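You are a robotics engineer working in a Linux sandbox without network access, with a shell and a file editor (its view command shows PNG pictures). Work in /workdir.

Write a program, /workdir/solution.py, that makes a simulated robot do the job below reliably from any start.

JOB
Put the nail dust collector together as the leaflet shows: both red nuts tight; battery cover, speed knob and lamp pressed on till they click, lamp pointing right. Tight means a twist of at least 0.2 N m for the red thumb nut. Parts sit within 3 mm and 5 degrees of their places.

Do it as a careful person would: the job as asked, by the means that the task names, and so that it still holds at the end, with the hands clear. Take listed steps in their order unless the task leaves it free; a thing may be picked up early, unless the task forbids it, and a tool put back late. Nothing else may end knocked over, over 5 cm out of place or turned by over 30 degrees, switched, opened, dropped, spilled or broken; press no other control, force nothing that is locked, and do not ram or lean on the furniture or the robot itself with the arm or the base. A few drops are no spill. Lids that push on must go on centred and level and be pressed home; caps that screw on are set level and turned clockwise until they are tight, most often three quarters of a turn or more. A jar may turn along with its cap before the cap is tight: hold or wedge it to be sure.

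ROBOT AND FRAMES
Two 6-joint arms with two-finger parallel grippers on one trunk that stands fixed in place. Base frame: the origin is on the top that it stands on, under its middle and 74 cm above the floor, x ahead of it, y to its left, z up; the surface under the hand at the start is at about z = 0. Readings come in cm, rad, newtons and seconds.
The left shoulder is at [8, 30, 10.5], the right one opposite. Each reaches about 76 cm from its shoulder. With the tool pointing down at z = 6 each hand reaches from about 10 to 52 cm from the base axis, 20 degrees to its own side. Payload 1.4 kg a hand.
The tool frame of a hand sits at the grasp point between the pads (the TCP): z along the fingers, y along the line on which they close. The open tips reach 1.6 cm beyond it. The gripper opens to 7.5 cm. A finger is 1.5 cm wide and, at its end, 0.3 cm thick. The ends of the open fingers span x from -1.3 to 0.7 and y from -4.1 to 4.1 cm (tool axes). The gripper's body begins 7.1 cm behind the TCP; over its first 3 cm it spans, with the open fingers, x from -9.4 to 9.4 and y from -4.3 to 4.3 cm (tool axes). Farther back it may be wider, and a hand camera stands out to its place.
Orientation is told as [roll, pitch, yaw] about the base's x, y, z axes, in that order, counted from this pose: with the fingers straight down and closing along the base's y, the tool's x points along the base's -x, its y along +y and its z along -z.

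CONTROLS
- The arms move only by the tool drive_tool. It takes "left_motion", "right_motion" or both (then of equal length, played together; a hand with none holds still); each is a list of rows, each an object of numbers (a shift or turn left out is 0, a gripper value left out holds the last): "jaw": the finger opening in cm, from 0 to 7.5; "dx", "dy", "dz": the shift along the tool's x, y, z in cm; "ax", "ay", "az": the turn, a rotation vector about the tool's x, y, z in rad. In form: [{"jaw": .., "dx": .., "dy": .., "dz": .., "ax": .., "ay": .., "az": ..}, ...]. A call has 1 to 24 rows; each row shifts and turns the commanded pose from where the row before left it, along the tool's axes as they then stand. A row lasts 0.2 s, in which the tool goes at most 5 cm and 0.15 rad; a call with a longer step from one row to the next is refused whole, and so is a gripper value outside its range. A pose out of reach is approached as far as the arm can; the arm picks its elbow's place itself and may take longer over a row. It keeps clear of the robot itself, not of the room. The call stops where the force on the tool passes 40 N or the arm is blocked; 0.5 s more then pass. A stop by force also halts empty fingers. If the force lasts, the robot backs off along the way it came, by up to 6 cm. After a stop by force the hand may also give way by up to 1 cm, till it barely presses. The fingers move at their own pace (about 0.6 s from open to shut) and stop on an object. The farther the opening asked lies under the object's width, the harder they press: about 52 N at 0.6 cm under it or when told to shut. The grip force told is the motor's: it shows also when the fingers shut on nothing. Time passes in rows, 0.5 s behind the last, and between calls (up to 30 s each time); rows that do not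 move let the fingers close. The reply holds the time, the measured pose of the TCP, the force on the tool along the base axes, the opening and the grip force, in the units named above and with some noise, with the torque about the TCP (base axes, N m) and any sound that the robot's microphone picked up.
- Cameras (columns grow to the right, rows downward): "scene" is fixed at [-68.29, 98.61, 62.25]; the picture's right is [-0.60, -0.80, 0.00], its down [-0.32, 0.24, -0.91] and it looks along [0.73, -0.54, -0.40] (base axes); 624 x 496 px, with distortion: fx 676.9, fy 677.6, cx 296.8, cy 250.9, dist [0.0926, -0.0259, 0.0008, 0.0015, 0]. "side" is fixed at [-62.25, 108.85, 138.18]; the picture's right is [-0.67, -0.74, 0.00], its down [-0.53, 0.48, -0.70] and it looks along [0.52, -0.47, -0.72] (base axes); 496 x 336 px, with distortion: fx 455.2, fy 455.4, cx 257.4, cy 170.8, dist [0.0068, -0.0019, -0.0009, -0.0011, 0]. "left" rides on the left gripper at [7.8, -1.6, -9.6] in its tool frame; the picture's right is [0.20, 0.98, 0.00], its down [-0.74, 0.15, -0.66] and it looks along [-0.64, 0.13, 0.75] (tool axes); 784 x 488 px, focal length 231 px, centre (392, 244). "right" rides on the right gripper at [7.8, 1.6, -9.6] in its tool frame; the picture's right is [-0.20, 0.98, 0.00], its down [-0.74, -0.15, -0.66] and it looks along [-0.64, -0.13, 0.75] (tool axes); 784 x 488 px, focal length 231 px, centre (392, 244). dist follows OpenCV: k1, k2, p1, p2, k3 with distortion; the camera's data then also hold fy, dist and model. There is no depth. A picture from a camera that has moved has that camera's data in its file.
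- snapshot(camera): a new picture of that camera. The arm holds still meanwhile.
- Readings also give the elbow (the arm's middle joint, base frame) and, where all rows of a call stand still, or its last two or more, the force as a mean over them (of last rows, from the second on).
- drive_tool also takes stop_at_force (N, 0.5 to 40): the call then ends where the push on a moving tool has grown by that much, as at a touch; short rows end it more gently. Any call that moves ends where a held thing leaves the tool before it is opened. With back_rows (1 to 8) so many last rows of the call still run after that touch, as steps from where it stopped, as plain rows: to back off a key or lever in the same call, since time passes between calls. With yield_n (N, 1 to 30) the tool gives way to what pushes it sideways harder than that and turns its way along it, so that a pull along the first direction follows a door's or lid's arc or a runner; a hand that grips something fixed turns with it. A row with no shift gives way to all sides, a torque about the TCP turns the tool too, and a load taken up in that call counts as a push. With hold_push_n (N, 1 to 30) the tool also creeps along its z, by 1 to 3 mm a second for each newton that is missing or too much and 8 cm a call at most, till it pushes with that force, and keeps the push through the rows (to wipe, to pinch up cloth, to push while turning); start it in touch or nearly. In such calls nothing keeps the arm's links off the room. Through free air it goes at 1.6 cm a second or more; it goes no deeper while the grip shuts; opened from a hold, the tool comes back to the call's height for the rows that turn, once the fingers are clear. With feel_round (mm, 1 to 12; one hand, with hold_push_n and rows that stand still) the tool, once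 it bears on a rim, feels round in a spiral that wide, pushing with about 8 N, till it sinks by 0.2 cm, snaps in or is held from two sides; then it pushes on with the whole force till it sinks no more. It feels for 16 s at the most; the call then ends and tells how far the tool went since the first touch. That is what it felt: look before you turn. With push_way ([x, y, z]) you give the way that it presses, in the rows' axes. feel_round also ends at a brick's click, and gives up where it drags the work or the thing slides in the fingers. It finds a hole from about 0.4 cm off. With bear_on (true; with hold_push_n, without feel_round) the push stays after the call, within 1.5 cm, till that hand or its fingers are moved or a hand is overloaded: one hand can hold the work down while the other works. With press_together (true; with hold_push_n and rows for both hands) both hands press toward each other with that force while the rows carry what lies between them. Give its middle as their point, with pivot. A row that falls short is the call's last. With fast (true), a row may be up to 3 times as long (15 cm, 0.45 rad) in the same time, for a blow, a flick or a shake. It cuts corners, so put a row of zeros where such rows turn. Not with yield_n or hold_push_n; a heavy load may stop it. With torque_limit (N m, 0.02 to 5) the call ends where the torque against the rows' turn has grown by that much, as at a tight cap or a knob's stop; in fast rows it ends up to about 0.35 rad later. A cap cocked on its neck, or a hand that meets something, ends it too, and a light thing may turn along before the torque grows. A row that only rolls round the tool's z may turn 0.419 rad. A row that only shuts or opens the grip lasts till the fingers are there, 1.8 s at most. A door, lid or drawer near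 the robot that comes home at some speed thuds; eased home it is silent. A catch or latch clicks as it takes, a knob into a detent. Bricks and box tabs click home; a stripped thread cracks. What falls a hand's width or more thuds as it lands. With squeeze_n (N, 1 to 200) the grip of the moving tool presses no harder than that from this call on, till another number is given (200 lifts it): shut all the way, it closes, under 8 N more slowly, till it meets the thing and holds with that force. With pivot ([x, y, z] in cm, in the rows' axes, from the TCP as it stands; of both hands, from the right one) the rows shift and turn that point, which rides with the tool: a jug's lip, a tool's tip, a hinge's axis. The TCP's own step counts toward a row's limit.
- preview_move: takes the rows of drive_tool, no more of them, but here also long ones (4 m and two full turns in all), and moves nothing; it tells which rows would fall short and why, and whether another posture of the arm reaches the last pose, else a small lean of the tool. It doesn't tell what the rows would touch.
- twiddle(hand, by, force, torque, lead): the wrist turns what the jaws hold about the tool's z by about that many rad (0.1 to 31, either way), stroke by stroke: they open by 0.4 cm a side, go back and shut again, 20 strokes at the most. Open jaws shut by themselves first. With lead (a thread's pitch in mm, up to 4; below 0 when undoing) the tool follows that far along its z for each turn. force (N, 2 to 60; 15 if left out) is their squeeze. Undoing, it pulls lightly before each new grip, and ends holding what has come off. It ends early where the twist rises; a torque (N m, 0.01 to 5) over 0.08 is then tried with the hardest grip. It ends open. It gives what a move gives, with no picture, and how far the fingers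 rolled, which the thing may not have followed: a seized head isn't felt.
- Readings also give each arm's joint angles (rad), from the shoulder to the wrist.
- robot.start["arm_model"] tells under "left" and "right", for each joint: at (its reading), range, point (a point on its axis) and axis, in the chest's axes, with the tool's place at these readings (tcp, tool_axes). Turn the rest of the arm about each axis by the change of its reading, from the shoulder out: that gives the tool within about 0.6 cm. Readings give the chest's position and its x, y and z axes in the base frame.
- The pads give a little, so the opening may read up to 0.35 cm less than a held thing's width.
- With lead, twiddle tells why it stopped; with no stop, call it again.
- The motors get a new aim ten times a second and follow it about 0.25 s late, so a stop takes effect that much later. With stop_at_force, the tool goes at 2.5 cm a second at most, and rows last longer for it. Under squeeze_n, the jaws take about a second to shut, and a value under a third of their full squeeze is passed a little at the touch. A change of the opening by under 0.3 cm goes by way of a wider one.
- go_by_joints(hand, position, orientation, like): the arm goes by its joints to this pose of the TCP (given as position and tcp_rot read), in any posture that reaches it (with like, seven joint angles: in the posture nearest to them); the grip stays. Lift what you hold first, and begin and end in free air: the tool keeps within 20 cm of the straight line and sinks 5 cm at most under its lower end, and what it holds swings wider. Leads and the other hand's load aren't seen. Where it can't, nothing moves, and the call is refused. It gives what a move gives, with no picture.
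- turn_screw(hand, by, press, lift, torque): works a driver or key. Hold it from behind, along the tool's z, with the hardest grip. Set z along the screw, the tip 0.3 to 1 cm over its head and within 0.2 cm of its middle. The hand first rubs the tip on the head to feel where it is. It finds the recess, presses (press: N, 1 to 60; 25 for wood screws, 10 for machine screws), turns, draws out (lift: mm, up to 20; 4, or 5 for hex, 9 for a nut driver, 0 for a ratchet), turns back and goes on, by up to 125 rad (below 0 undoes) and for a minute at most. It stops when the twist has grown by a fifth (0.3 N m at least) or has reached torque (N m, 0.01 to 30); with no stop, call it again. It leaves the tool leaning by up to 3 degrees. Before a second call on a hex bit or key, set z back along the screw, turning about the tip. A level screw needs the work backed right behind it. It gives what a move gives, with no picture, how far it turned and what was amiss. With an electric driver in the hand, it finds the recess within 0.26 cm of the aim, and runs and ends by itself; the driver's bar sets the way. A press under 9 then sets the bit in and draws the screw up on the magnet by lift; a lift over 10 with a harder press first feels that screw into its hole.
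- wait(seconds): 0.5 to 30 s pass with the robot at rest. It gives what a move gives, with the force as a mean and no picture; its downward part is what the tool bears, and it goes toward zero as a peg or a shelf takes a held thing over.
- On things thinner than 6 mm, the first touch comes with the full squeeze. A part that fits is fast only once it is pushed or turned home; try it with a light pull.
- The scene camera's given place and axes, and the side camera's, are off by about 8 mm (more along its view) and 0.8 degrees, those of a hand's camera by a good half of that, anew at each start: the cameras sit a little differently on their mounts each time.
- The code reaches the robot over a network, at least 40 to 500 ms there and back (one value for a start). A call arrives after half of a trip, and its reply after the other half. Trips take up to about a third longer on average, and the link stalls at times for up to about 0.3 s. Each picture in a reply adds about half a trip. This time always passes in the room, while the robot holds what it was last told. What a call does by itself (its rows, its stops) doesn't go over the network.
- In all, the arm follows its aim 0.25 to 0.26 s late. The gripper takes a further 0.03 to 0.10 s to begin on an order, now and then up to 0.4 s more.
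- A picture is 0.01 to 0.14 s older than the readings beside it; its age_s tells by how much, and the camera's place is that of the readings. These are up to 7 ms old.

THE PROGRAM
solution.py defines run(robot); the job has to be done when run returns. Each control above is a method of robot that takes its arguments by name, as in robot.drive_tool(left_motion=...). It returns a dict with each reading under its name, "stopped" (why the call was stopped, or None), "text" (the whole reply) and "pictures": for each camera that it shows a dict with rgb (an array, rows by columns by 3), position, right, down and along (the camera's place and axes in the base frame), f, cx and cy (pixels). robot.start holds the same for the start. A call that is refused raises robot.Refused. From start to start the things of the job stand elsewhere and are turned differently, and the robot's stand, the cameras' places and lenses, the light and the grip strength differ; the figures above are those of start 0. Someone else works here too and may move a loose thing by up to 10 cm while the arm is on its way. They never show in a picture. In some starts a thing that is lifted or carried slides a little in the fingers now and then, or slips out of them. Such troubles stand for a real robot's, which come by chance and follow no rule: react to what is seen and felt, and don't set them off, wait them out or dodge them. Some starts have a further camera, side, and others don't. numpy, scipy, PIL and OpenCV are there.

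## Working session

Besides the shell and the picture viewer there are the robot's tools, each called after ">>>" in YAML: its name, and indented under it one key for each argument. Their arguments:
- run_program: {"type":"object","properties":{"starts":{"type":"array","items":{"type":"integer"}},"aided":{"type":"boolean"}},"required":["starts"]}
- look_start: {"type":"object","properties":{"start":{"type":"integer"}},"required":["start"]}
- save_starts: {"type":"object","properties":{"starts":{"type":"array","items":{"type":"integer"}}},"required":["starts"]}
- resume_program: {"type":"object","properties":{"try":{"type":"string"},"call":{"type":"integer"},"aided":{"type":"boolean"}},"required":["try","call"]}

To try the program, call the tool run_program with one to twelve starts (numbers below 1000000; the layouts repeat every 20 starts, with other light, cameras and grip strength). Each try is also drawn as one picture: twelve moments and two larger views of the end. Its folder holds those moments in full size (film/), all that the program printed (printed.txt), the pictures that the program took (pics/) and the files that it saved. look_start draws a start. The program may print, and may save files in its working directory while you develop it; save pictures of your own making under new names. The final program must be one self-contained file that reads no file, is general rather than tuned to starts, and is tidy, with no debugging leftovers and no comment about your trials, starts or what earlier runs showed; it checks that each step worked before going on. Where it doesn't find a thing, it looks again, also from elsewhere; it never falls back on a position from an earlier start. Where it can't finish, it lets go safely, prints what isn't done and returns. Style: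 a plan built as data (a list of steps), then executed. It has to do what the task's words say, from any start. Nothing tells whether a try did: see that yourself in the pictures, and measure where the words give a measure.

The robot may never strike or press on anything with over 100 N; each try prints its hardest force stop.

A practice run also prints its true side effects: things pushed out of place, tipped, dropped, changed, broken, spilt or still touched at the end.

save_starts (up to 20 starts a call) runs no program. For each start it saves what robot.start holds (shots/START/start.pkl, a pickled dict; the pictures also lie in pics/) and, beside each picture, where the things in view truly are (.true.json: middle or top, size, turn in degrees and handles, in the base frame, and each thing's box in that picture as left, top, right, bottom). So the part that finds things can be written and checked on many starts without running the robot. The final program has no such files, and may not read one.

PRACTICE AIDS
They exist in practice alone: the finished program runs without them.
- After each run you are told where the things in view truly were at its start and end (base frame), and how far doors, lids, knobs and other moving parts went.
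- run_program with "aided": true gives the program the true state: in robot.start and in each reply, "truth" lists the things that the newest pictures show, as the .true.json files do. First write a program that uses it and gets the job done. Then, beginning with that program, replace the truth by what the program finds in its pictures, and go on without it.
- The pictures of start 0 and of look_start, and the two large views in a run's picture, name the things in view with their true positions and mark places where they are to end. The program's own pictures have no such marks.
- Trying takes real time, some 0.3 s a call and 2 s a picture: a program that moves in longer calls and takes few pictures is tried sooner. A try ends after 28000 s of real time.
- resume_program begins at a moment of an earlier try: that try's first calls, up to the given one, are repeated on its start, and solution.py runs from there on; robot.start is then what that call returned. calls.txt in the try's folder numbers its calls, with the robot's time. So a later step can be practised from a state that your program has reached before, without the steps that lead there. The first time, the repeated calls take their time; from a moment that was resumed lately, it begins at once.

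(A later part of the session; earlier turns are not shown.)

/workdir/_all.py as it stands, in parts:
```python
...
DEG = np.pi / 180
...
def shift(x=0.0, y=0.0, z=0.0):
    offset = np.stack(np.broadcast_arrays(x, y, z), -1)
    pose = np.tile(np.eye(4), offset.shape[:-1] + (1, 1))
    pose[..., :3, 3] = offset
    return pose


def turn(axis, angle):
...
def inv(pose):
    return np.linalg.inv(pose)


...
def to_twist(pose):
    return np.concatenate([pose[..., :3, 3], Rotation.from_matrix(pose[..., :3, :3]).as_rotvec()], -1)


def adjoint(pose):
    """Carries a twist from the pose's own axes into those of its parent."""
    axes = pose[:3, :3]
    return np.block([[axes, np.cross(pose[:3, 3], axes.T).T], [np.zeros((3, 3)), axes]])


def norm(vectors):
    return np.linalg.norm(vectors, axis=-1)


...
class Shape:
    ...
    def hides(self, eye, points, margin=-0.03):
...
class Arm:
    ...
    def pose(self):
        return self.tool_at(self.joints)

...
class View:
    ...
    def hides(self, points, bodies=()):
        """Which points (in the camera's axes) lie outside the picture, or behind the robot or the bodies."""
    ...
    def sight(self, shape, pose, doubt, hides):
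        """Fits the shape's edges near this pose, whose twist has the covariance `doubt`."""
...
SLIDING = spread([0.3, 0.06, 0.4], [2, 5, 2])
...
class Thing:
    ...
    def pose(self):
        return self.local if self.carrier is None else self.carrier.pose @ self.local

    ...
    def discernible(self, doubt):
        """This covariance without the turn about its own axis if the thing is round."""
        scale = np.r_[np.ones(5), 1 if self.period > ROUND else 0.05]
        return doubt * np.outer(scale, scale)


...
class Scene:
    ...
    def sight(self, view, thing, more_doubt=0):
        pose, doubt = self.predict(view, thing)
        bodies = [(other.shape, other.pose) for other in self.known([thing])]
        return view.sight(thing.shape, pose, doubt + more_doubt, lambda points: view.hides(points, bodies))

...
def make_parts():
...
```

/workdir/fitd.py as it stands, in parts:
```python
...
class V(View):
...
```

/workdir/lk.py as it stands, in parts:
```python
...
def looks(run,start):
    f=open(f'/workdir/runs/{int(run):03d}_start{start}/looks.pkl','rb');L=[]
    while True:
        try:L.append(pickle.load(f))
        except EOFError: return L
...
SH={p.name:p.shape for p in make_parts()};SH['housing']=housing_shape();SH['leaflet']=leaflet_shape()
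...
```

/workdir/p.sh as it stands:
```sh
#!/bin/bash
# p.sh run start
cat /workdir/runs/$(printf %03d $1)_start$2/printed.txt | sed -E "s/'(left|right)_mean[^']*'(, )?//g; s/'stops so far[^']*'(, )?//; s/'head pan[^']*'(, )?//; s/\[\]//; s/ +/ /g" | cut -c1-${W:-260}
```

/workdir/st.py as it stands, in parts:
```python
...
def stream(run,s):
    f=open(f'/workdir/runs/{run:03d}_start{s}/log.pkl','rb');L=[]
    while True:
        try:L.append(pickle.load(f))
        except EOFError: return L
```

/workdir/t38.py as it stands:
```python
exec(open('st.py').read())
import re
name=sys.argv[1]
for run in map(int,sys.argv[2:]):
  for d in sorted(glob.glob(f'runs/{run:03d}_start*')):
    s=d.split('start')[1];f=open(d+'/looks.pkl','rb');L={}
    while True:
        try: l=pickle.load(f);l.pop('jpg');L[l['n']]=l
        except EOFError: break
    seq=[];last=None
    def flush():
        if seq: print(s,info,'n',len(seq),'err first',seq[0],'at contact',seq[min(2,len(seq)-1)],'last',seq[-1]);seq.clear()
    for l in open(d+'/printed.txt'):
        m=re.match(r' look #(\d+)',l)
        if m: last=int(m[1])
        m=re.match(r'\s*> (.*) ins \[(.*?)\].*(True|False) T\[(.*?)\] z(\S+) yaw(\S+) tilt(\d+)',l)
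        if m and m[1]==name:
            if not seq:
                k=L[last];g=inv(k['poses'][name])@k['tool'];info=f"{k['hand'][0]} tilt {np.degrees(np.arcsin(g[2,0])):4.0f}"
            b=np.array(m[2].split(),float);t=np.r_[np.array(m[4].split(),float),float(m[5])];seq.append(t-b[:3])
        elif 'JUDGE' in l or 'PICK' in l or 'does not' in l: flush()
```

```bash
cd /workdir && cat src/e_vision.py; grep -n -A12 "def rest_shape" src/c_shapes.py; grep -n "REST_PINS" src/c_shapes.py
```

```text
# ---------------------------------------------------------------- pictures

# A colour is (lightness over the table's, red over green, blue over green) as logarithms: middle, leeway.
COLOURS = {
    "white": ((0.8, 0.02, -0.02), (0.5, 0.12, 0.16)),
    "paper": ((0.4, 0.04, -0.08), (0.9, 0.2, 0.3)),
    "black": ((-0.8, 0, 0), (0.6, 0.15, 0.2)),
    "teal": ((0.3, -0.46, -0.03), (0.8, 0.22, 0.18)),
    "copper": ((0.5, 0.2, -0.1), (1.0, 0.14, 0.18)),
    "blue": ((-0.1, -0.46, 0.6), (0.8, 0.3, 0.3)),
    "mauve": ((0.15, 0.06, 0.08), (0.5, 0.1, 0.14)),
    "red": ((-0.2, 1.02, -0.1), (0.9, 0.35, 0.25)),
    "pink": ((0.4, 0.38, 0.1), (0.7, 0.15, 0.15)),
    "purple": ((0, 0.36, 0.5), (0.7, 0.18, 0.2)),
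}


def likeness(colour, rgb, table_tone):
    red, green, blue = np.moveaxis(np.log(rgb + np.float32(5)), -1, 0)
    values = ((red + green + blue) / 3 - table_tone, red - green, blue - green)
    return np.exp(-0.5 * sum(((value - middle) / leeway) ** 2 for value, middle, leeway in zip(values, *COLOURS[colour])))


def sample(image, pixels):
    return cv2.remap(image, pixels.astype(np.float32), None, cv2.INTER_LINEAR)


def edge_field(image, blur, faint):
    """Edge direction (as a doubled angle) at each pixel, fading out where the contrast is faint."""
    image = cv2.GaussianBlur(image, (0, 0), blur)
    gx, gy = cv2.Sobel(image, -1, 1, 0, scale=blur / 8), cv2.Sobel(image, -1, 0, 1, scale=blur / 8)
    xx, yy, xy = (cv2.transform(a * b, np.ones((1, 3))) for a, b in ((gx, gx), (gy, gy), (gx, gy)))
    return np.dstack([xx - yy, 2 * xy]) / (xx + yy + faint ** 2)[..., None]


@dataclass
class Sighting:
    """What one picture says about the twist between a shape's expected and its true pose."""
    twist: np.ndarray
    info: np.ndarray
    pull: np.ndarray
    match: float
    tint: float
    length: float


class View:
    """One picture of a hand camera, with the state of the arms when it was taken."""

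    def __init__(self, arm, picture, arms):
        self.arm, self.rgb, self.focal = arm, picture["rgb"], picture["f"]
        self.centre = np.array([picture["cx"], picture["cy"]]) - 0.5
        self.size = np.array(self.rgb.shape[1::-1])
        self.joints = arm.joints
        self.play, self.nudge = arm.play, np.zeros(6)
        self.own_hand = hand_solids(arm.gap)
        self.balls = np.vstack([each.balls(each.joints, [k for k in LINK_BALLS if k < 6 or each is not arm]) for each in arms])
        table = apply(inv(self.camera), lattice(np.arange(5, 68, 3.0), np.arange(-60, 61, 3.0), [0]))
        table = sample(self.rgb, self.project(table)[None])[0][~self.hides(table)]
        self.table_tone = float(np.log(np.median(table if len(table) > 20 else self.rgb) + 5))

    @property
    def tool(self):
        return self.arm.model(self.joints, self.play) @ from_twist(self.nudge)

    @property
    def camera(self):
        return self.tool @ self.arm.mount

    def tones(self):
        """The picture on a scale on which equal contrasts give equal steps."""
        return cv2.LUT(self.rgb, np.log(np.arange(256, dtype=np.float32) + 60))

    def project(self, points):
        return points[..., :2] / np.maximum(points[..., 2:], 0.01) * self.focal + self.centre

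    def rays(self, pixels):
        return unit(np.c_[(pixels - self.centre) / self.focal, np.ones(len(pixels))])

    def hides(self, points, bodies=()):
        """Which points (in the camera's axes) lie outside the picture, or behind the robot or the bodies."""
        tool = self.tool
        camera = tool @ self.arm.mount
        hidden = (abs(self.project(points) - self.centre) > self.size / 2 - 5).any(1)
        hidden |= (ray_gap(np.zeros(3), points, apply(inv(camera), self.balls[:, :3])) < self.balls[:, 3]).any(1)
        for shape, pose in [(s, tool @ p) for s, p in self.own_hand] + list(bodies):
            into = inv(pose) @ camera
            hidden |= shape.hides(into[:3, 3], apply(into, points), 0.1)
        return hidden

    def shows(self, points, bodies):
        """How sharply each point of the base frame shows."""
        points = apply(inv(self.camera), points)
        return ~self.hides(points, bodies) / np.maximum(norm(points), 25) ** 2

    def trace(self, shape, index, pose):
        """Pixels, unit normals and weights of edge samples, and how a twist moves them along the normals."""
        points, tangents = apply(pose, shape.points[index]), shape.tangents[index] @ pose[:3, :3].T
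        depth = points[:, 2:]
        along = (tangents[:, :2] * depth - points[:, :2] * tangents[:, 2:]) * self.focal / depth ** 2
        normals = unit(along)[:, ::-1] * [-1, 1]
        slope = np.c_[normals, -(normals * points[:, :2]).sum(1) / depth[:, 0]] * self.focal / depth @ pose[:3, :3]
        return (self.project(points), normals, shape.weights[index] * norm(along),
                np.c_[slope, np.cross(shape.points[index], slope)])

    def sight(self, shape, pose, doubt, hides):
        """Fits the shape's edges near this pose, whose twist has the covariance `doubt`."""
        def showing(at):
            index = shape.facing(inv(at)[:3, 3])
            return index[~hides(apply(at, shape.points[index]))]

        index = showing(pose)
        if len(index) < 12:
            return None
        tones = self.tones()
        twist = self.hunt(tones, shape, index, pose, doubt)
        index = showing(pose @ from_twist(twist))
        if len(index) < 12:
            return None
        tones = cv2.GaussianBlur(tones, (0, 0), 0.7)
        for reach in (4, 3, 2.5, 2.5, 2.5):
            pixels, normals, lengths, slopes = self.trace(shape, index, pose @ from_twist(twist))
            offsets, strengths = nearest_edges(tones, pixels, normals, reach)
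            weights = 0.4 * lengths * strengths / (1 + (3 * offsets / reach) ** 2) ** 2
            info = slopes.T @ (slopes * weights[:, None])
            pull = slopes.T @ (weights * offsets) + info @ twist
            twist = np.linalg.solve(info + inv(2 * doubt), pull)
        match = np.average(strengths * (abs(offsets) < 1), weights=lengths)
        return Sighting(twist, info, pull, match, self.tint(shape, pose @ from_twist(twist), hides), lengths.sum())

    def tint(self, shape, pose, hides):
        """How well the colour at the shape's spots fits; 0.5 if none of them shows."""
        spots = apply(pose, shape.spots)
        showing = ~hides(spots)
        if not showing.any():
            return 0.5
        return likeness(shape.colour, sample(self.rgb, self.project(spots[None, showing])), self.table_tone).mean()

    def hunt(self, tones, shape, index, pose, doubt):
        """The twist, among many drawn from the doubt, under which most edges run as expected."""
        random = np.random.default_rng(0)
        index = random.permutation(index)[:160]
        pixels, normals, lengths, slopes = self.trace(shape, index, pose)
        blur = np.sqrt(np.average(((slopes @ doubt) * slopes).sum(1), weights=lengths))
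        low = np.clip(pixels.min(0) - 6 * blur - 10, 0, self.size - 20).astype(int)
        high = np.clip(pixels.max(0) + 6 * blur + 10, low + 20, self.size).astype(int)
        tones = tones[low[1]:high[1], low[0]:high[0]]
        doubled = np.c_[normals[:, 0] ** 2 - normals[:, 1] ** 2, 2 * normals.prod(1)].astype(np.float32)
        root = np.linalg.cholesky(doubt)
        best, width = np.zeros((1, 6)), 1.6
        while blur * width > 0.9:
            draws = np.vstack([best, best[random.integers(len(best), size=700)] + width * random.normal(size=(700, 6))])
            points = apply((pose @ from_twist(draws @ root.T)).astype(np.float32), shape.points[index].astype(np.float32))
            found = sample(edge_field(tones, np.clip(blur * width / 4, 0.9, 3.5), 0.015), self.project(points) - low)
            agreement = np.maximum(np.einsum("dpk,pk->dp", found, doubled), 0) ** 2
            score = agreement @ lengths / lengths.sum() - 0.002 * (draws ** 2).sum(1)
            best, width = draws[np.argsort(-score)[:15]], width / 2.2
        return root @ best[0]


def nearest_edges(tones, pixels, normals, reach):
    """Offset along each normal to the likeliest edge within reach, and how sure that edge is."""
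    steps = np.arange(-reach - 1, reach + 1.01, 0.5)
    across = pixels[:, None] + steps[:, None] * normals[:, None]
    along = normals[:, None, ::-1] * [1, -1]
    lanes = [sample(tones, across + k * along) for k in (-1.3, 0, 1.3)]
    profile = sum(lanes) / 3
    lengthwise = norm(lanes[2] - lanes[0])[:, 1:-1] / 2.6
    contrast = np.maximum(norm(profile[:, 2:] - profile[:, :-2]), 1e-6) / 0.035
    parallel = (contrast * 0.035 > 2 * lengthwise)[:, 1:-1]
    before, here, after = contrast[:, :-2], contrast[:, 1:-1], contrast[:, 2:]
    offsets = steps[2:-2] + np.clip(0.25 * (before - after) / np.minimum(before - 2 * here + after, -1e-6), -0.5, 0.5)
    peaks = np.where((here > before) & (here >= after) & parallel, here, 0)
    best = np.arange(len(pixels)), (peaks / (peaks + 2) * np.exp(-(steps[2:-2] / reach) ** 2)).argmax(1)
    return offsets[best], peaks[best] ** 2 / (peaks[best] ** 2 + 1)


def calibrate_mount(views):
    """Finds how a camera sits on its hand from where the fingers show in its pictures."""
    arm = views[0].arm
    outline, to_tool = finger_outline(SIDES[arm.hand], arm.gap), adjoint(arm.told_mount)
    doubt = to_tool @ spread(0.35, 0.22) @ to_tool.T
    sightings = [view.sight(outline, inv(arm.told_mount), doubt, lambda points: points[:, Z] < 0) for view in views]
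    best = sorted(sightings, key=lambda sighting: sighting.match)[len(views) // 3:]
    twist = np.linalg.solve(sum(s.info for s in best) / 3 + inv(doubt), sum(s.pull for s in best) / 3)
    arm.mount = inv(from_twist(twist)) @ arm.told_mount


def shared_features(views):
    """For pairs of pictures: their numbers and the rays to the features that show in both."""
    sift, matcher, found = cv2.SIFT_create(600, contrastThreshold=0.015), cv2.BFMatcher(), []
    for view in views:
        points, descriptors = sift.detectAndCompute(cv2.cvtColor(view.rgb, cv2.COLOR_RGB2GRAY), None)
        rays = view.rays(np.reshape([point.pt for point in points], (-1, 2)))
        free = ~view.hides(100 * rays)
        found.append((rays[free], descriptors[free] if free.any() else []))
    for (i, (rays_i, marks_i)), (j, (rays_j, marks_j)) in itertools.combinations(enumerate(found), 2):
        if min(len(marks_i), len(marks_j)) < 12:
            continue
        pairs = np.array([(a.queryIdx, a.trainIdx) for a, b in matcher.knnMatch(marks_i, marks_j, 2)
                          if a.distance < 0.7 * b.distance])
        if len(pairs) >= 12:
            yield i, j, rays_i[pairs[:, 0]], rays_j[pairs[:, 1]]


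195:def rest_shape():
196-    shape = Shape(0.4).body(box(10.9, 2.25, 0, 1.1, 1.15), foot=0.7, head=0)
197-    shape.body(cushion(11.05, 2.38, 1.04, 3.39, 1.04, 0.99), foot=0)
198-    return shape.paint("mauve", (-9, -3, 3, 9), (-0.8, 0.8), 2.45)
199-
200-
201-def brush_shape():
202-    shape = Shape().body(lathe((1.18, 0), (1.18, 3.36)))
203-    shape.body(lathe((1.18, 3.36), (1.53, 4.6), (1.77, 5.3), (1.8, 5.8), (1.62, 6.2), (1.1, 6.59), (0.2, 6.77)), foot=0)
204-    return shape.paint("purple", (-0.7, 0.7), (-0.7, 0.7), 5.6)
205-
206-
207-def lamp_shape():
126:REST_PINS = ((-6.93, 7.12), (6.93, 7.12))
142:    pins = [(at, 0.39, DECK, DECK + 0.81) for at in REST_PINS] + [(at, 0.29, DECK, DECK + 1) for at in (SHAFT, LAMP_PIN)]
```

```bash
cd /workdir && cat st.py; W=230 bash p.sh 31 75 | awk '/=== STEP 13/{f=1} f' | tail -n 42 | sed -E "s/\[ /[/g; s/0\././g" | cut -c1-190; cat > t44.py <<'E'
exec(open('st.py').read())
S=stream(int(sys.argv[1]),sys.argv[2])
for n in range(int(sys.argv[3]),min(int(sys.argv[4]),len(S))):
    o=S[n][2]
    print(n,S[n][0],[(t['centre'],t['tilt']) for t in o.get('truth') or [] if sys.argv[5] in t['name']])
E
python t44.py 31 75 1145 1170 brush
```

```text
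import glob,pickle,sys,os
_src=''.join(open(f).read() for f in sorted(glob.glob('/workdir/src/*.py')))+open('/workdir/dev_rec.py').read()
open('/workdir/_st.py','w').write(_src)
exec(compile(_src,'/workdir/_st.py','exec'))
def state(run,start,name):
    l=_L(open(f'/workdir/runs/{run:03d}_start{start}/{name}.pkl','rb'));l.robot=None;return l.load()
def stream(run,s):
    f=open(f'/workdir/runs/{run:03d}_start{s}/log.pkl','rb');L=[]
    while True:
        try:L.append(pickle.load(f))
        except EOFError: return L
 #1141 t167.6 l [24.26 -1.21 11.42] F [1.6, -1.5, 1.4] [.03, -.08, -.03] g 4.73 58.0 
 look #1142 nudge [-.10 .02 .04 .13 -.09 -.09] housing .96/.96/288| grille .81/.70/441| cover .48/.89/60| rest .65/.79/701[-.00 .05 .11 .48 -2.71 .01]| lamp .52/.50/31
 > wrist rest ins [-.59 .41 .98 .16] [-.04 .00] [.55 -.55 .16] -.5 True T[-.76 .49] z.76 yaw-180 tilt2
 #1143 t1673.6 l [23.94 -.81 11.22] F [2.3, -2.9, 3.7] [.21, .3, .0] g 4.73 57.9 
 > wrist rest ins [-.22 .09 .85 -.11] [-.04 .00] [.55 -.55 .07] -.5 False T[-.26 .23] z.86 yaw-180 tilt0
 #1144 t1674.5 l [23.92 -.81 11.22] F [1.3, -1.8, 6.9] [.24, .45, -.03] g 4.73 58.4 
 > wrist rest ins [-.21 .10 .85 -.14] [-.04 .00] [.55 -.55 .13] -.5 True T[-.26 .23] z.86 yaw-180 tilt1
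 #1145 t1676.7 l [23.86 -.66 11.23] F [1.5, -1.4, 4.6] [.16, .28, .01] g 4.73 57.9 
 > wrist rest ins [-.10 -.02 .86 -.12] [.00 -.04] [.55 -.55 .21] -.5 True T[-.20 .03] z.86 yaw-180 tilt0
 #1146 t1678.9 l [23.88 -.77 11.23] F [.3, -1.3, 3.2] [.13, .28, .02] g 4.73 57.8 
 > wrist rest ins [-.16 .07 .86 -.04] [-.04 .08] [.55 -.55 .28] -.5 True T[-.26 .23] z.86 yaw-180 tilt0
 #1147 t1681.1 l [23.84 -.75 11.22] F [1.8, -2.3, 4.1] [.18, .3, .02] g 4.73 58.2 
 look #1148 nudge [-.04 -.04 .02 .04 -.05 -.01] housing .97/.94/290| grille .74/.74/488| cover .49/.88/59| rest .69/.81/715[-.00 .01 .01 -1.87 -.51 -.06]| lamp .47/.50/57
 > wrist rest ins [-.13 .08 .86 -.16] [.04 .04] [.55 -.55 .30] -.5 True T[-.16 .25] z.86 yaw-180 tilt0
 #1149 t1684.0 l [23.77 -.49 1.57] F [-.3, -.9, .4] [.03, .02, .0] g 4.73 58.0 
 > wrist rest ins [.06 -.08 .21 -.14] [.00 -.08] [.55 -.55 .39] -.5 False T[-.01 .09] z.06 yaw-180 tilt1
 #1150 t1685.5 l [23.80 -.50 1.46] F [.4, -.4, 4.2] [.28, .27, .02] g 4.73 58.6 
 > wrist rest ins [.04 -.04 .11 -.16] [.00 -.08] [.52 -.55 .46] -.5 True T[.02 -.00] z-.04 yaw-180 tilt2
 #1151 t1686.3 l [23.65 -.58 1.46] F [-2.5, 5.3, 1.4] [.17, .48, .1] g 4.73 59.0 
 #1152 t1687.5 l [24.13 -1.08 1.47] F [-.3, -.1, 1.9] [.03, .06, .02] g 5.64 .2 
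 #1153 t1689.1 l [24.53 -1.54 13.59] F [1.0, 1.0, -1.5] [-.05, .0, -.05] g 5.64 .0 
 look #1154 nudge [-.08 .04 .12 -.02 -.11 -.11] housing .88/.59/521| grille .84/.58/465| cover .67/.88/113| rest .68/.85/688[.03 .20 .23 -.51 -.38 .25]| lamp .51/.46/124
 > wrist rest JUDGE [-.01 .19 .30 -.51 -.39 .33] .39 True T[-.04 .19] z-.04 yaw-180 tilt6
 #1155 t1694.8 l [29.62 7.96 25.49] F [4.9, -1.1, 4.4] [.14, .0, .0] g 5.64 .1 
 look #1156 nudge [.18 .02 .09 .03 .25 -.02] housing .95/.52/1187[-.03 -.06 .00 .00 -.00 .03]| grille .91/.79/499[.03 .06 -.00 .00 -.00 .03]| cover .84/.90/154[-.03 -.07 .00 .00 .01 .04]| br
 #1157 t1699.2 l [18.80 49.63 23.56] F [.6, 1.5, .2] [-.02, -.04, -.01] g 5.64 .1 
 #1158 t1703.9 r [24.71 2.11 2.30] F [3.3, 6.4, 4.6] [-.06, .04, .0] g 4.5 .1 
 look #1159 nudge [.01 -.00 .11 .04 .09 -.03] housing .91/.38/968| grille .83/.66/411| cover .87/.77/157| brush .24/.46/325| rest .71/.78/700[-.10 .12 -.06 -.06 .02 -.07]| knob .82/.69/138| 
 #1160 t1706.4 r [12.62 6.59 2.26] F [-1.7, -8.2, -5.9] [.04, .01, .06] g 4.5 .0 
 look #1161 nudge [.01 -.00 .03 -.01 -.04 .00] housing .90/.20/1044| grille .71/.52/480| cover .82/.86/281| brush .64/.56/253[-1.15 -.18 -.21 3.63 -5.75 .01]| rest .78/.78/809| knob .79/.60/
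 > grille rate .5560479568226705 T[.06 -.12] z-.03 yaw0 tilt0
 > battery cover rate .6970571203446676 T[-.11 -.06] z-.04 yaw-180 tilt0
 > speed knob rate .5710991244847005 T[.16 -.06] z.01 yaw166 tilt0
 > wrist rest rate .5823181964312575 T[-.01 .09] z-.04 yaw-180 tilt0
 > lamp rate .235722473304026 T[-.18 .04] z.01 yaw0 tilt0
 > brush rate .3407982452863103 T[-.41 .99] z-.32 yaw125 tilt23
=== STEP 15 withdraw cpu 185
STATE s15 call 1161
 #1162 t1713.6 r [18.95 -49.83 24.10] F [.6, -1.0, 1.6] [.02, -.01, .02] g 4.5 .1 
STATE end call 1162
 
FAILED ['place wrist rest']
1145 drive_tool [([11.6, 3.5, 11.1], 23)]
1146 drive_tool [([11.6, 3.5, 11.1], 23)]
1147 drive_tool [([11.6, 3.5, 11.1], 23)]
1148 snapshot [([11.6, 3.5, 11.1], 23)]
1149 drive_tool [([11.6, 3.5, 11.1], 23)]
1150 drive_tool [([11.6, 3.5, 11.1], 23)]
1151 drive_tool [([11.6, 3.5, 11.1], 23)]
1152 drive_tool [([11.6, 3.5, 11.1], 23)]
1153 drive_tool [([11.6, 3.5, 11.1], 23)]
1154 snapshot [([11.6, 3.5, 11.1], 23)]
1155 drive_tool [([11.6, 3.5, 11.1], 23)]
1156 snapshot [([11.6, 3.5, 11.1], 23)]
1157 drive_tool [([11.6, 3.5, 11.1], 23)]
1158 drive_tool [([11.6, 3.5, 11.1], 23)]
1159 snapshot [([11.6, 3.5, 11.1], 23)]
1160 drive_tool [([11.6, 3.5, 11.1], 23)]
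1161 snapshot [([11.6, 3.5, 11.1], 23)]
1162 drive_tool [([11.6, 3.5, 11.1], 23)]
```

```bash
cd /workdir && python t44.py 31 75 1060 1145 brush | uniq -f2; W=230 bash p.sh 31 75 | awk '/=== STEP 14/{f=1} f' | head -n 24 | sed -E "s/\[ /[/g" | cut -c1-150
```

```text
1060 snapshot [([11.3, 4.5, 10.9], 0)]
1136 drive_tool [([11.7, 3.6, 11.0], 21)]
1138 drive_tool [([11.7, 3.5, 11.1], 24)]
1141 drive_tool [([11.7, 3.5, 11.1], 23)]
=== STEP 14 inspect grille, battery cover, speed knob, wrist rest, lamp, brush cpu 162
STATE s14 call 1054
 > wrist rest PICK left 14 0 4.74 T[-0.01 0.09] z-0.04 yaw-180 tilt0
 #1055 t1532.5 r [18.68 -49.84 24.06] F [2.3, -1.1, 2.7] [0.06, 0.03, 0.01] g 4.5 0.0 
 #1056 t1536.3 l [29.61 6.13 16.21] F [-0.9, 2.0, -2.7] [0.02, 0.04, -0.05] g 2.05 0.0 
 #1057 t1537.5 l [29.66 6.02 16.26] F [-1.4, 0.3, -0.2] [-0.03, -0.02, -0.02] g 6.5 0.1 
 look #1058 nudge [0.02 -0.11 -0.12 -0.21 0.25 -0.12] housing 0.98/0.78/1018| grille 0.91/0.62/765| cover 0.75/0.93/209| rest 0.63/0.93/496[-0.02 -0.0
 #1059 t1540.0 l [23.42 -0.62 14.37] F [1.4, -2.4, 1.7] [0.08, 0.03, 0.04] g 6.5 0.1 
 look #1060 nudge [0.00 0.15 0.11 0.18 0.05 -0.03] housing 0.80/0.52/1016| grille 0.89/0.57/758| cover 0.71/0.93/68| rest 0.55/0.90/618[-0.06 0.21 -0.
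 #1061 t1542.2 l [23.33 -0.98 11.06] F [0.9, -0.6, 1.5] [0.01, 0.03, -0.04] g 6.5 0.1 
 look #1062 nudge [0.03 0.00 0.09 -0.38 -0.15 -0.04] housing 0.70/0.14/749| grille 0.85/0.55/730| cover 0.79/0.92/54| rest 0.64/0.84/729[-0.07 -0.15 0
 #1063 t1543.7 l [23.49 -0.88 10.89] F [1.3, -1.9, 1.4] [0.07, 0.03, 0.05] g 6.5 0.0 
 #1064 t1544.5 l [23.50 -0.82 10.74] F [0.3, -0.9, 1.2] [0.04, 0.03, 0.02] g 6.5 0.1 
 #1065 t1545.3 l [23.50 -0.80 10.75] F [-0.7, 0.1, -2.1] [-0.01, -0.03, 0.0] g 6.5 0.2 
 #1066 t1546.1 l [23.62 -0.69 10.77] F [-0.6, 0.0, -2.0] [-0.06, -0.04, 0.09] g 6.5 0.0 
 #1067 t1547.6 l [23.62 -0.55 10.84] F [0.1, -0.2, 0.4] [0.02, 0.02, -0.02] g 4.73 58.3 {'squeeze_n': 200} 
 #1068 t1549.0 l [23.49 -0.39 12.52] F [-1.4, 3.6, -3.0] [-0.03, 0.02, 0.04] g 4.73 58.6 
 look #1069 nudge [0.00 0.02 -0.02 -0.05 0.15 -0.03] housing 0.96/0.50/349| grille 0.81/0.49/659| cover 0.42/0.50/33| rest 0.66/0.78/665[-0.00 -0.07 0
 look #1070 nudge [0.00 0.03 -0.02 -0.03 0.14 -0.02] housing 0.97/0.49/347| grille 0.83/0.56/656| cover 0.66/0.50/33| rest 0.67/0.80/662[0.02 -0.02 0.
 #1071 t1551.2 l [23.46 -0.46 12.22] F [2.1, -1.5, -0.3] [0.0, 0.06, 0.03] g 4.73 57.7 
 look #1072 nudge [-0.02 0.05 0.06 0.17 -0.02 -0.06] housing 0.70/0.49/483| grille 0.88/0.59/723| cover 0.64/0.50/32| rest 0.74/0.78/693[-0.03 -0.00 -
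 #1073 t1553.4 l [23.27 -0.46 11.74] F [2.3, -1.6, 1.9] [0.06, 0.15, -0.02] g 4.73 58.8 
 > wrist rest ins [0.14 0.04 0.98 0.01] [-0.04 0.00] [0.00 0.00 0.00] 0.1 False T[0.31 0.08] z0.76 yaw179 tilt1
 #1074 t1554.8 l [23.28 -0.46 11.73] F [2.0, -3.1, 4.7] [0.17, 0.25, -0.01] g 4.73 58.6 
```

```bash
cd /workdir && python lk.py 31 75 875,883,-883,894,905,-905 1.6 290 130 620 488; W=230 bash p.sh 31 75 | awk '/#1128 /{f=1} /#1140 /{f=0} f' | sed -E "s/\[ /[/g" | cut -c1-170
```

```text
 #1128 t1647.5 l [36.00 31.91 2.22] F [-1.5, 1.0, -0.1] [0.02, 0.0, -0.03] g 6.54 0.0 
 #1129 t1648.3 l [35.95 32.06 2.06] F [-3.3, -1.1, -0.1] [-0.04, 0.0, -0.05] g 6.54 0.0 
 #1130 t1649.1 l [36.09 32.02 2.22] F [-2.2, 0.3, -1.8] [0.04, -0.08, -0.02] g 6.54 0.0 
 #1131 t1650.6 l [36.06 32.12 2.20] F [-0.8, -0.4, -0.5] [-0.02, -0.03, 0.01] g 4.73 57.6 {'squeeze_n': 200} 
 #1132 t1652.0 l [35.84 31.96 3.74] F [-0.5, 0.6, -1.8] [0.0, 0.0, -0.02] g 4.73 57.4 
 look #1133 nudge [0.01 0.02 0.01 -0.02 -0.05 0.06] housing 0.88/0.50/193| rest 0.91/0.80/647[-0.00 0.04 -0.02 -0.18 0.07 0.02]
 #1134 t1657.6 l [20.13 4.54 18.18] F [-2.2, 5.3, -5.6] [0.02, 0.03, -0.03] g 4.73 57.8 
 look #1135 nudge [0.02 0.06 0.09 0.02 0.06 -0.03] housing 0.96/0.95/622| grille 0.94/0.70/267| rest 0.70/0.79/647[0.00 -0.08 -0.11 0.06 -0.06 0.09]| knob 0.79/0.62/242[-
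 #1136 t1661.4 l [22.44 -0.20 14.09] F [0.6, 0.6, 5.5] [0.35, 0.53, -0.04] g 4.75 57.6 
 look #1137 nudge [0.10 0.13 0.16 0.09 0.03 0.25] housing 0.84/0.90/1127| grille 0.74/0.56/748| cover 0.46/0.50/35| rest 0.61/0.81/701[0.68 -0.10 0.07 -0.48 -11.81 -0.35]
 #1138 t1666.5 l [24.25 -1.40 12.41] F [-0.3, -1.2, -1.4] [0.01, 0.07, -0.02] g 4.73 58.0 
 > wrist rest ins [-0.55 0.51 1.78 -0.37] [-0.04 0.00] [0.00 0.00 0.00] 0.1 False T[-0.72 0.71] z1.26 yaw-180 tilt3
 #1139 t1668.1 l [24.14 -1.09 11.72] F [0.9, -1.7, 0.1] [0.03, 0.02, 0.02] g 4.73 58.6 
 > wrist rest ins [-0.35 0.27 1.12 -0.06] [-0.04 0.00] [0.28 -0.28 0.20] -0.5 False T[-0.54 0.45] z0.66 yaw-180 tilt3
```

View /workdir/v/a.png

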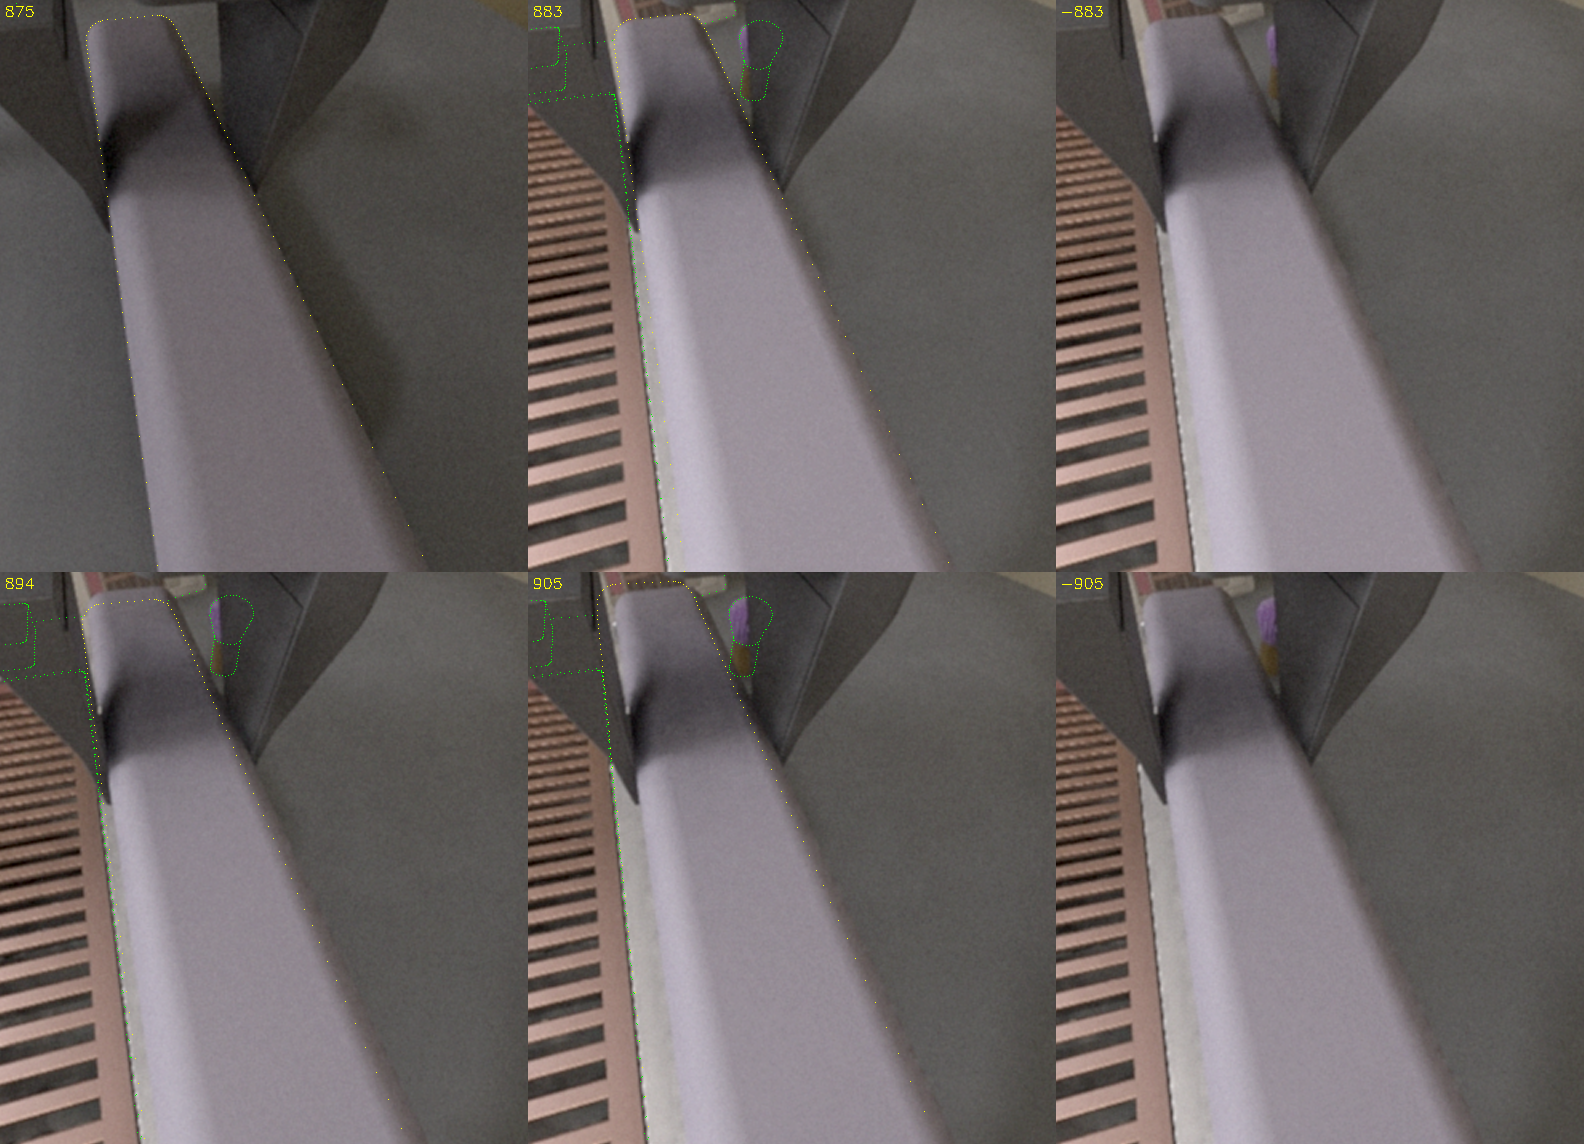

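```bash
cd /workdir && python t38.py "wrist rest" 30 31 | sed -E "s/\[ /[/g; s/0\././g"; cat t41.py | head -50; cat t23.py | head -30
```

```text
50 r tilt  -28 n 5 err first [.00  .08 -.07] at contact [.01  .10 -.09] last [.03  .16 -.09]
53 r tilt  -28 n 6 err first [.08  .09 -.16] at contact [.14  .12 -.04] last [.14  .11 -.13]
54 r tilt  -28 n 4 err first [-.09  .08  .13] at contact [-.14  .07  .13] last [-.12  .08 -.04]
55 r tilt  -14 n 36 err first [.40  .14 -.13] at contact [.50  .02 -.14] last [.92  .62 -.56]
55 r tilt    1 n 10 err first [.17  .04 -.06] at contact [.20  .11  .02] last [.07  .17  .00]
56 l tilt    0 n 20 err first [-.14  .08 -.07] at contact [-.19  .01 -.03] last [-.08  .03  .04]
57 r tilt  -39 n 12 err first [-.11  .13 -.04] at contact [-.16  .23  .00] last [-.04  .22 -.09]
58 r tilt   16 n 6 err first [.24  .03 -.09] at contact [.21  .08  .06] last [.22  .08  .08]
59 r tilt   -0 n 12 err first [-.07  .18 -.32] at contact [-.14  .18 -.48] last [-.06  .19 -.46]
60 l tilt    1 n 5 err first [-.17  .06  .00] at contact [-.15  .10  .01] last [-.19  .12 -.01]
62 l tilt   -7 n 6 err first [.02  .22  .01] at contact [-.03  .10  .00] last [-.02  .19 -.02]
64 l tilt   -7 n 6 err first [.07 -.03 -.03] at contact [.11 -.02  .02] last [.10  .00 -.05]
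64 l tilt   -7 n 21 err first [-.26  .06 -.21] at contact [-.31  .16 -.20] last [-.15 -.04  .01]
67 l tilt   -0 n 4 err first [-.01  .16  .12] at contact [-.02  .10  .16] last [-.07  .11  .10]
61 l tilt    0 n 4 err first [.02  .20  .00] at contact [.06  .24  .12] last [.00  .13  .10]
63 r tilt   16 n 5 err first [-.18  .12 -.29] at contact [-.14  .07 -.15] last [-.15  .12 -.07]
65 l tilt   -0 n 8 err first [.08  .15 -.11] at contact [-.04  .21 -.15] last [-.01  .11  .01]
66 l tilt   -0 n 11 err first [-.23  .12 -.01] at contact [-.33  .03 -.06] last [-.14  .14  .01]
68 l tilt   -0 n 6 err first [.03  .11 -.16] at contact [.04  .14 -.18] last [.12  .24  .00]
69 r tilt   16 n 5 err first [.08  .18 -.11] at contact [.05  .20 -.07] last [.00  .07 -.09]
71 r tilt  -21 n 7 err first [.13  .18  .07] at contact [.15  .11  .07] last [.13  .05 -.09]
72 r tilt   -8 n 4 err first [-.02  .03  .05] at contact [-.03  .04  .01] last [.33  .12 -.24]
74 r tilt  -28 n 6 err first [-.17  .14 -.08] at contact [-.19  .11  .03] last [-.22  .16  .06]
75 r tilt  -13 n 60 err first [.45  .02  .01] at contact [.41  .06  .03] last [.41  .63 -.36]
75 r tilt    0 n 60 err first [-.38  .59 -.20] at contact [-.36  .55 -.23] last [-.45  .67 -.52]
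75 r tilt   -0 n 60 err first [-.31  .14  .33] at contact [-.39  .20  .36] last [-.60  .70 -.81]
75 r tilt    0 n 60 err first [-.15  .08 -.04] at contact [-.11  .07  .00] last [-.91  .73 -.80]
75 r tilt    0 n 7 err first [.19  .07 -.06] at contact [.05  .11  .02] last [-.10  .10  .05]
75 l tilt  -15 n 34 err first [.17  .04 -.22] at contact [.21  .04 -.29] last [.05  .02 -.76]
75 l tilt  -26 n 11 err first [-.17  .20 -.52] at contact [-.13  .17 -.25] last [-.02  .04 -.15]
76 l tilt   -0 n 9 err first [-.02  .14 -.02] at contact [-.09  .11 -.07] last [-.06  .15  .09]
78 r tilt   23 n 8 err first [.16  .14 -.27] at contact [.09  .17 -.17] last [.20  .18  .08]
from fitd import *
P={p.name:p for p in make_parts()}
if not os.path.exists('seated30.pkl'):
    D=[]
    for d in sorted(glob.glob('runs/030_start*')):
        s=d.split('start')[1]
        for l in looks(30,s):
            H=l['poses']['housing'];l['seated']=[n for n,p in P.items() if n in l['poses'] and n not in l['held'] and norm((inv(H@p.seat)@l['poses'][n])[:3,3])<1.5]
            l['id']=(s,l['n'])
            if 'grille' in l['seated'] and norm((inv(l['camera'])@H)[:3,3])<36: D.append(l)
    pickle.dump(D,open('seated30.pkl','wb'))
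D=pickle.load(open('seated30.pkl','rb'))
name=sys.argv[1];part=P[name];items=[]
for l in D:
    if name not in l['seated']: continue
    v=V(l);v.table_tone=4.6;H=l['poses']['housing']
    if norm((inv(l['camera'])@H@part.seat)[:3,3])>float(sys.argv[2]): continue
    bod=[(SH[m],q) for m,q in l['poses'].items() if m!=name]
    hid=lambda p,v=v,bod=bod:v.hides(p,bod)
    T=inv(l['camera'])@H@part.seat
    s=v.sight(part.shape,T,spread(.08,.3),hid)
    if s and s.length>25*part.shape.radius: items.append((l['id'],v,T,hid,[(SH['housing'],H)]))
items=items[::len(items)//45+1];print(len(items))
tight=spread(.15,[1,1,1.5])
def post(s,T,d):
    dm=inv(np.eye(6)+s.info@(d+misfit(part,T)));return d@dm@s.pull,s.twist@dm@s.info@s.twist
def rec(v,T,hid,bd):
    st=v.sight(part.shape,T,tight,hid,bd)
    if st is None: return np.zeros(6),0,0,0
    tw,chi=post(st,T,tight);mv=v.sight(part.shape,T,tight+LOOSE,hid,bd)
    if not(st.match>.7 and chi<25) and mv and mv.match>max(st.match+(-.05 if chi>25 else .1),.5):
        tw,c=post(mv,T,tight)
        if c>25: tw,_=post(mv,T,tight+LOOSE)
    return tw,st.match,mv.match if mv else 0,chi
for use in (0,1):
  for lab,E in [('seated',np.eye(4)),('raised',shift(.15,.15,part.travel)),('tilted',shift(z=part.travel/2)@turn(Y,part.travel/2/(6.9 if 'rest' in name else 10.6)))]:
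    out=[]
    for i,v,T,hid,bd in items:
        tw,a,b,chi=rec(v,T@inv(E),hid,bd*use)
        rise=apply(from_twist(tw)-np.eye(4),part.shape.outline)[:,2].max()
        out.append((norm(tw[:2]),rise,a,b,chi))
    o=np.array(out);ok=(o[:,0]<.45)&(o[:,1]<.5)&(o[:,2:4].max(1)>.5)
    print(use,lab,'accepted %.2f'%ok.mean(),'steady',np.percentile(o[:,2],[0,5,25,50,95]),'gain',np.percentile(o[:,3]-o[:,2],[50,75,95]),'xy',np.percentile(o[:,0],[50,95]),'rise',np.percentile(o[:,1],[5,50,95]))
from lk import *
import glob
run=int(sys.argv[1])
for d in sorted(glob.glob(f'runs/{run:03d}_start*')):
    s=d.split('start')[-1];prev=None;print('==',s)
    for l in looks(run,s):
        if not l['held']: prev=None;continue
        h=l['held'][0];L=inv(l['tool'])@l['poses'][h]
        if prev is not None and prev[0]==h and not np.isnan(L).any():
            tw=to_twist(inv(prev[1])@L)/[1,1,1,DEG,DEG,DEG]
            if norm(tw[:3])>.15 or norm(tw[3:5])>2.5: print('    ',h,l['n'],'tool-axes shift',(L-prev[1])[:3,3],'turn',prev[1][:3,:3]@tw[3:])
        prev=h,L
```

```bash
cd /workdir && grep -n -A14 "^class V" fitd.py; cat dev.py | head -20; cat > t45.py <<'E'
from fitd import *
import glob
P={p.name:p for p in make_parts()}
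def err(l,name,pose):
    T=l['truth'] or [];key={'battery':'battery pack'}.get(name,name.split()[-1])
    H=[t for t in T if 'housing' in t['name']];Q=[t for t in T if key in t['name']]
    if not H or not Q: return np.nan
    q=min(Q,key=lambda t:norm(np.array(t['centre'])-pose[:3,3]));h=H[0]
    d=turn(Z,-h['yaw']*DEG)[:2,:2]@(np.array(q['centre'])-h['centre'])[:2]/1.01
    b=(inv(l['poses']['housing'])@pose@shift(1.66*(key=='lamp'),0,0))[:3,3]
    return norm(np.r_[d-b[:2],q['foot_top_z'][0]-b[2]])
for run in map(int,sys.argv[1:]):
  for d in sorted(glob.glob(f'runs/{run:03d}_start*')):
    s=d.split('start')[-1];prev=None
    for l in looks(run,s):
        if not l['held']: prev=None;continue
        h=l['held'][0];L=inv(l['tool'])@l['poses'][h];part=P[h]
        if prev is not None and prev[0]==h:
            tw=to_twist(L@inv(prev[1]))/[1,1,1,DEG,DEG,DEG]
            if norm(tw[:3])>.2 or norm(tw[3:5])>2.5:
                v=V(l);v.table_tone=4.6;T=inv(l['camera'])@l['tool']@prev[1]
                J=part.discernible(adjoint(inv(prev[1]))@SLIDING@adjoint(inv(prev[1])).T)
                bod=[(SH[m],q) for m,q in l['poses'].items() if m!=h];hid=lambda p:v.hides(p,bod)
                a=v.sight(part.shape,T,J/50,hid);b=v.sight(part.shape,T,J,hid)
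                print(s,h[-6:],l['n'],tw[:3],tw[3:].round().astype(int),'%.2f %.2f chi %.0f'%(a.match,b.match,b.twist@inv(J)@b.twist),'err %.2f>%.2f'%(err(l,h,l['tool']@prev[1]),err(l,h,l['poses'][h])))
        prev=h,L
E
python t45.py 30 31 | sed -E "s/\[ /[/g; s/0\././g; s/  +/ /g" | sort -k2,2 -s
```

```text
3:class V(View):
4-    def __init__(s,l):
5-        s.rgb=cv2.imdecode(l['jpg'],1)[:,:,::-1].copy();s.focal=l['f'];s.centre=np.array([391.5,243.5]);s.size=np.array([784,488]);s.balls=l['balls'] if isinstance(l['balls'],np.ndarray) else np.c_[l['balls'][0],l['balls'][1]] if isinstance(l['balls'][0],np.ndarray) else np.vstack([np.c_[a,b] for a,b in l['balls']]);s.l=l
6-        s.arm=type('a',(),dict(mount=inv(l['tool'])@l['camera'],gap=l['gap']))();s.own_hand=hand_solids(l["gap"])
7-    tool=property(lambda s:s.l['tool'])
8-def fit(name,build,P,L,maxd,prior,iters=5,reach=(4,3,2.5,2.5,2.5),pri=.15):
9-    keys=list(P);x=np.array([P[k] for k in keys],float);x0=x.copy();items=[]
10-    for l in L:
11-        for n,pose in l['poses'].items():
12-            if n.split()[-1]!=name: continue
13-            T=inv(l['camera'])@pose
14-            if norm(T[:3,3])<maxd: items.append([V(l),T,np.zeros(6),[(SH[m],q) for m,q in l['poses'].items() if m!=n]])
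15-    for it in range(iters):
16-        sh=build(**dict(zip(keys,x)));dP=[]
17-        for k in range(len(x)):
import glob,pickle,time,sys,os,json
os.environ.setdefault('OPENBLAS_NUM_THREADS','1')
_src=''.join(open(f).read() for f in sorted(glob.glob('/workdir/src/*.py')))
open('/workdir/_all.py','w').write(_src)
from _all import *
import _all as A
from mont import mont
np.set_printoptions(precision=2,suppress=True,linewidth=190,floatmode='fixed',sign=' ')
def loadlog(run,start): return pickle.load(open(f'/workdir/runs/{run:03d}_start{start}/log.pkl','rb'))
KEY={'housing':'housing','unit':'fan','filter':'filter','grille':'grille','pack':'battery','brush':'brush','rest':'rest','nut':'nut','cover':'cover','knob':'knob','lamp':'lamp','leaflet':'leaflet'}
def truths(items):
    out={}
    for t in items:
        k=KEY.get(t['name'].split()[-1])
        if k: out[(k,tuple(t['centre']))]=shift(*t['centre'][:2],t['foot_top_z'][0])@turn(Z,t['yaw']*DEG)@shift(-1.65*(k=='lamp'))
    return [(k[0],v) for k,v in out.items()]
def draw(view,items,k=1,hide=True,gamma=.8):
    im=cv2.resize((255*(view.rgb[:,:,::-1]/255.)**gamma).astype(np.uint8),None,fx=k,fy=k,interpolation=cv2.INTER_CUBIC)
    for n,(sh,P) in enumerate(items):
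        T=inv(view.camera)@P;i=sh.facing(inv(T)[:3,3]);p=apply(T,sh.points[i])
55 attery 529 [-.02 .01 -.11] [-2 -5 -1] .59 .88 chi 3 err .15>.36
64 attery 614 [.10 .01 .25] [-2 -3 -1] .70 .89 chi 2 err .25>.48
75 attery 543 [-.03 .02 -.08] [-3 -6 -2] .66 .85 chi 6 err .11>.47
76 attery 585 [-.01 -.05 .38] [1 -4 2] .49 .92 chi 7 err .49>.40
55 cover 548 [.15 -.00 .30] [0 -1 0] .87 .83 chi 1 err .27>.14
56 cover 378 [.15 -.01 .50] [2 -2 1] .48 .86 chi 3 err 1.08>.60
60 d knob 569 [-.12 -.09 .16] [-1 -1 0] .61 .88 chi 2 err .19>.32
53 filter 428 [.07 -.02 .12] [-1 -6 0] .35 .74 chi 2 err 1.37>1.32
67 filter 381 [.28 -.01 .49] [-1 -27 -1] .19 .61 chi 25 err 6.32>6.39
66 filter 406 [.02 -.02 .60] [0 -1 0] .48 .84 chi 3 err 2.47>1.89
54 grille 623 [.01 -.05 -.43] [2 0 0] .78 .88 chi 3 err .14>.50
72 grille 458 [.02 -.12 -.37] [-3 0 0] .78 .83 chi 6 err .45>.79
72 grille 469 [.02 -.08 .35] [2 0 1] .60 .91 chi 4 err .80>.44
71 st nut 81 [.13 .02 .50] [-1 2 0] .17 .74 chi 4 err .75>.28
50 t rest 554 [.18 -.01 .64] [0 0 0] .57 .84 chi 4 err 1.09>.48
55 t rest 604 [-.38 .06 .50] [-3 1 1] .55 .54 chi 10 err .54>1.05
55 t rest 609 [-.27 .20 -.26] [1 0 0] .60 .72 chi 13 err .99>1.17
55 t rest 644 [-.19 .11 -.08] [1 1 0] .57 .71 chi 4 err 1.02>1.20
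55 t rest 648 [-.14 -.41 .58] [-8 -2 2] .46 .57 chi 19 err 1.34>1.48
60 t rest 602 [.19 -.00 .37] [0 0 0] .80 .90 chi 1 err .79>.42
60 t rest 623 [.18 .03 .92] [-1 0 0] .32 .67 chi 7 err 2.05>1.16
62 t rest 571 [-.06 -.04 .03] [-3 0 0] .91 .92 chi 1 err .38>.33
72 t rest 635 [-.33 .11 -.22] [0 2 1] .67 .69 chi 11 err .14>.41
75 t rest 640 [-.08 .17 -.12] [-2 1 0] .42 .67 chi 13 err .58>.64
75 t rest 650 [-.11 .22 -.31] [0 0 0] .42 .58 chi 22 err .57>.92
75 t rest 710 [.32 .31 .16] [1 -1 0] .39 .48 chi 11 err .14>.45
75 t rest 713 [-.04 .16 -.34] [1 1 0] .28 .61 chi 11 err .51>.65
75 t rest 718 [.13 .18 -.38] [-2 -1 0] .36 .69 chi 13 err .61>1.04
75 t rest 795 [.23 .20 .34] [-1 1 0] .37 .56 chi 16 err .15>.55
75 t rest 800 [.21 .07 -.20] [0 0 0] .51 .65 chi 9 err .56>.66
75 t rest 805 [.06 .19 -.46] [-1 -1 0] .42 .73 chi 15 err .64>.84
75 t rest 811 [.10 .18 -.46] [0 -1 0] .50 .62 chi 9 err .77>1.15
75 t rest 889 [.51 .16 .46] [-1 1 0] .38 .58 chi 13 err .25>.84
75 t rest 894 [.20 .07 -.22] [-1 0 0] .31 .78 chi 11 err .84>.94
75 t rest 899 [-.07 .18 -.52] [-1 -1 0] .48 .77 chi 15 err .96>.96
75 t rest 905 [.15 .22 -.43] [-1 0 0] .34 .54 chi 12 err .98>1.45
75 t rest 1137 [.05 -.01 -.26] [ 0 12 0] .37 .79 chi 6 err 2.24>2.50
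75 t rest 1142 [-.00 -.00 -.05] [0 3 0] .57 .62 chi 1 err .20>.27
```

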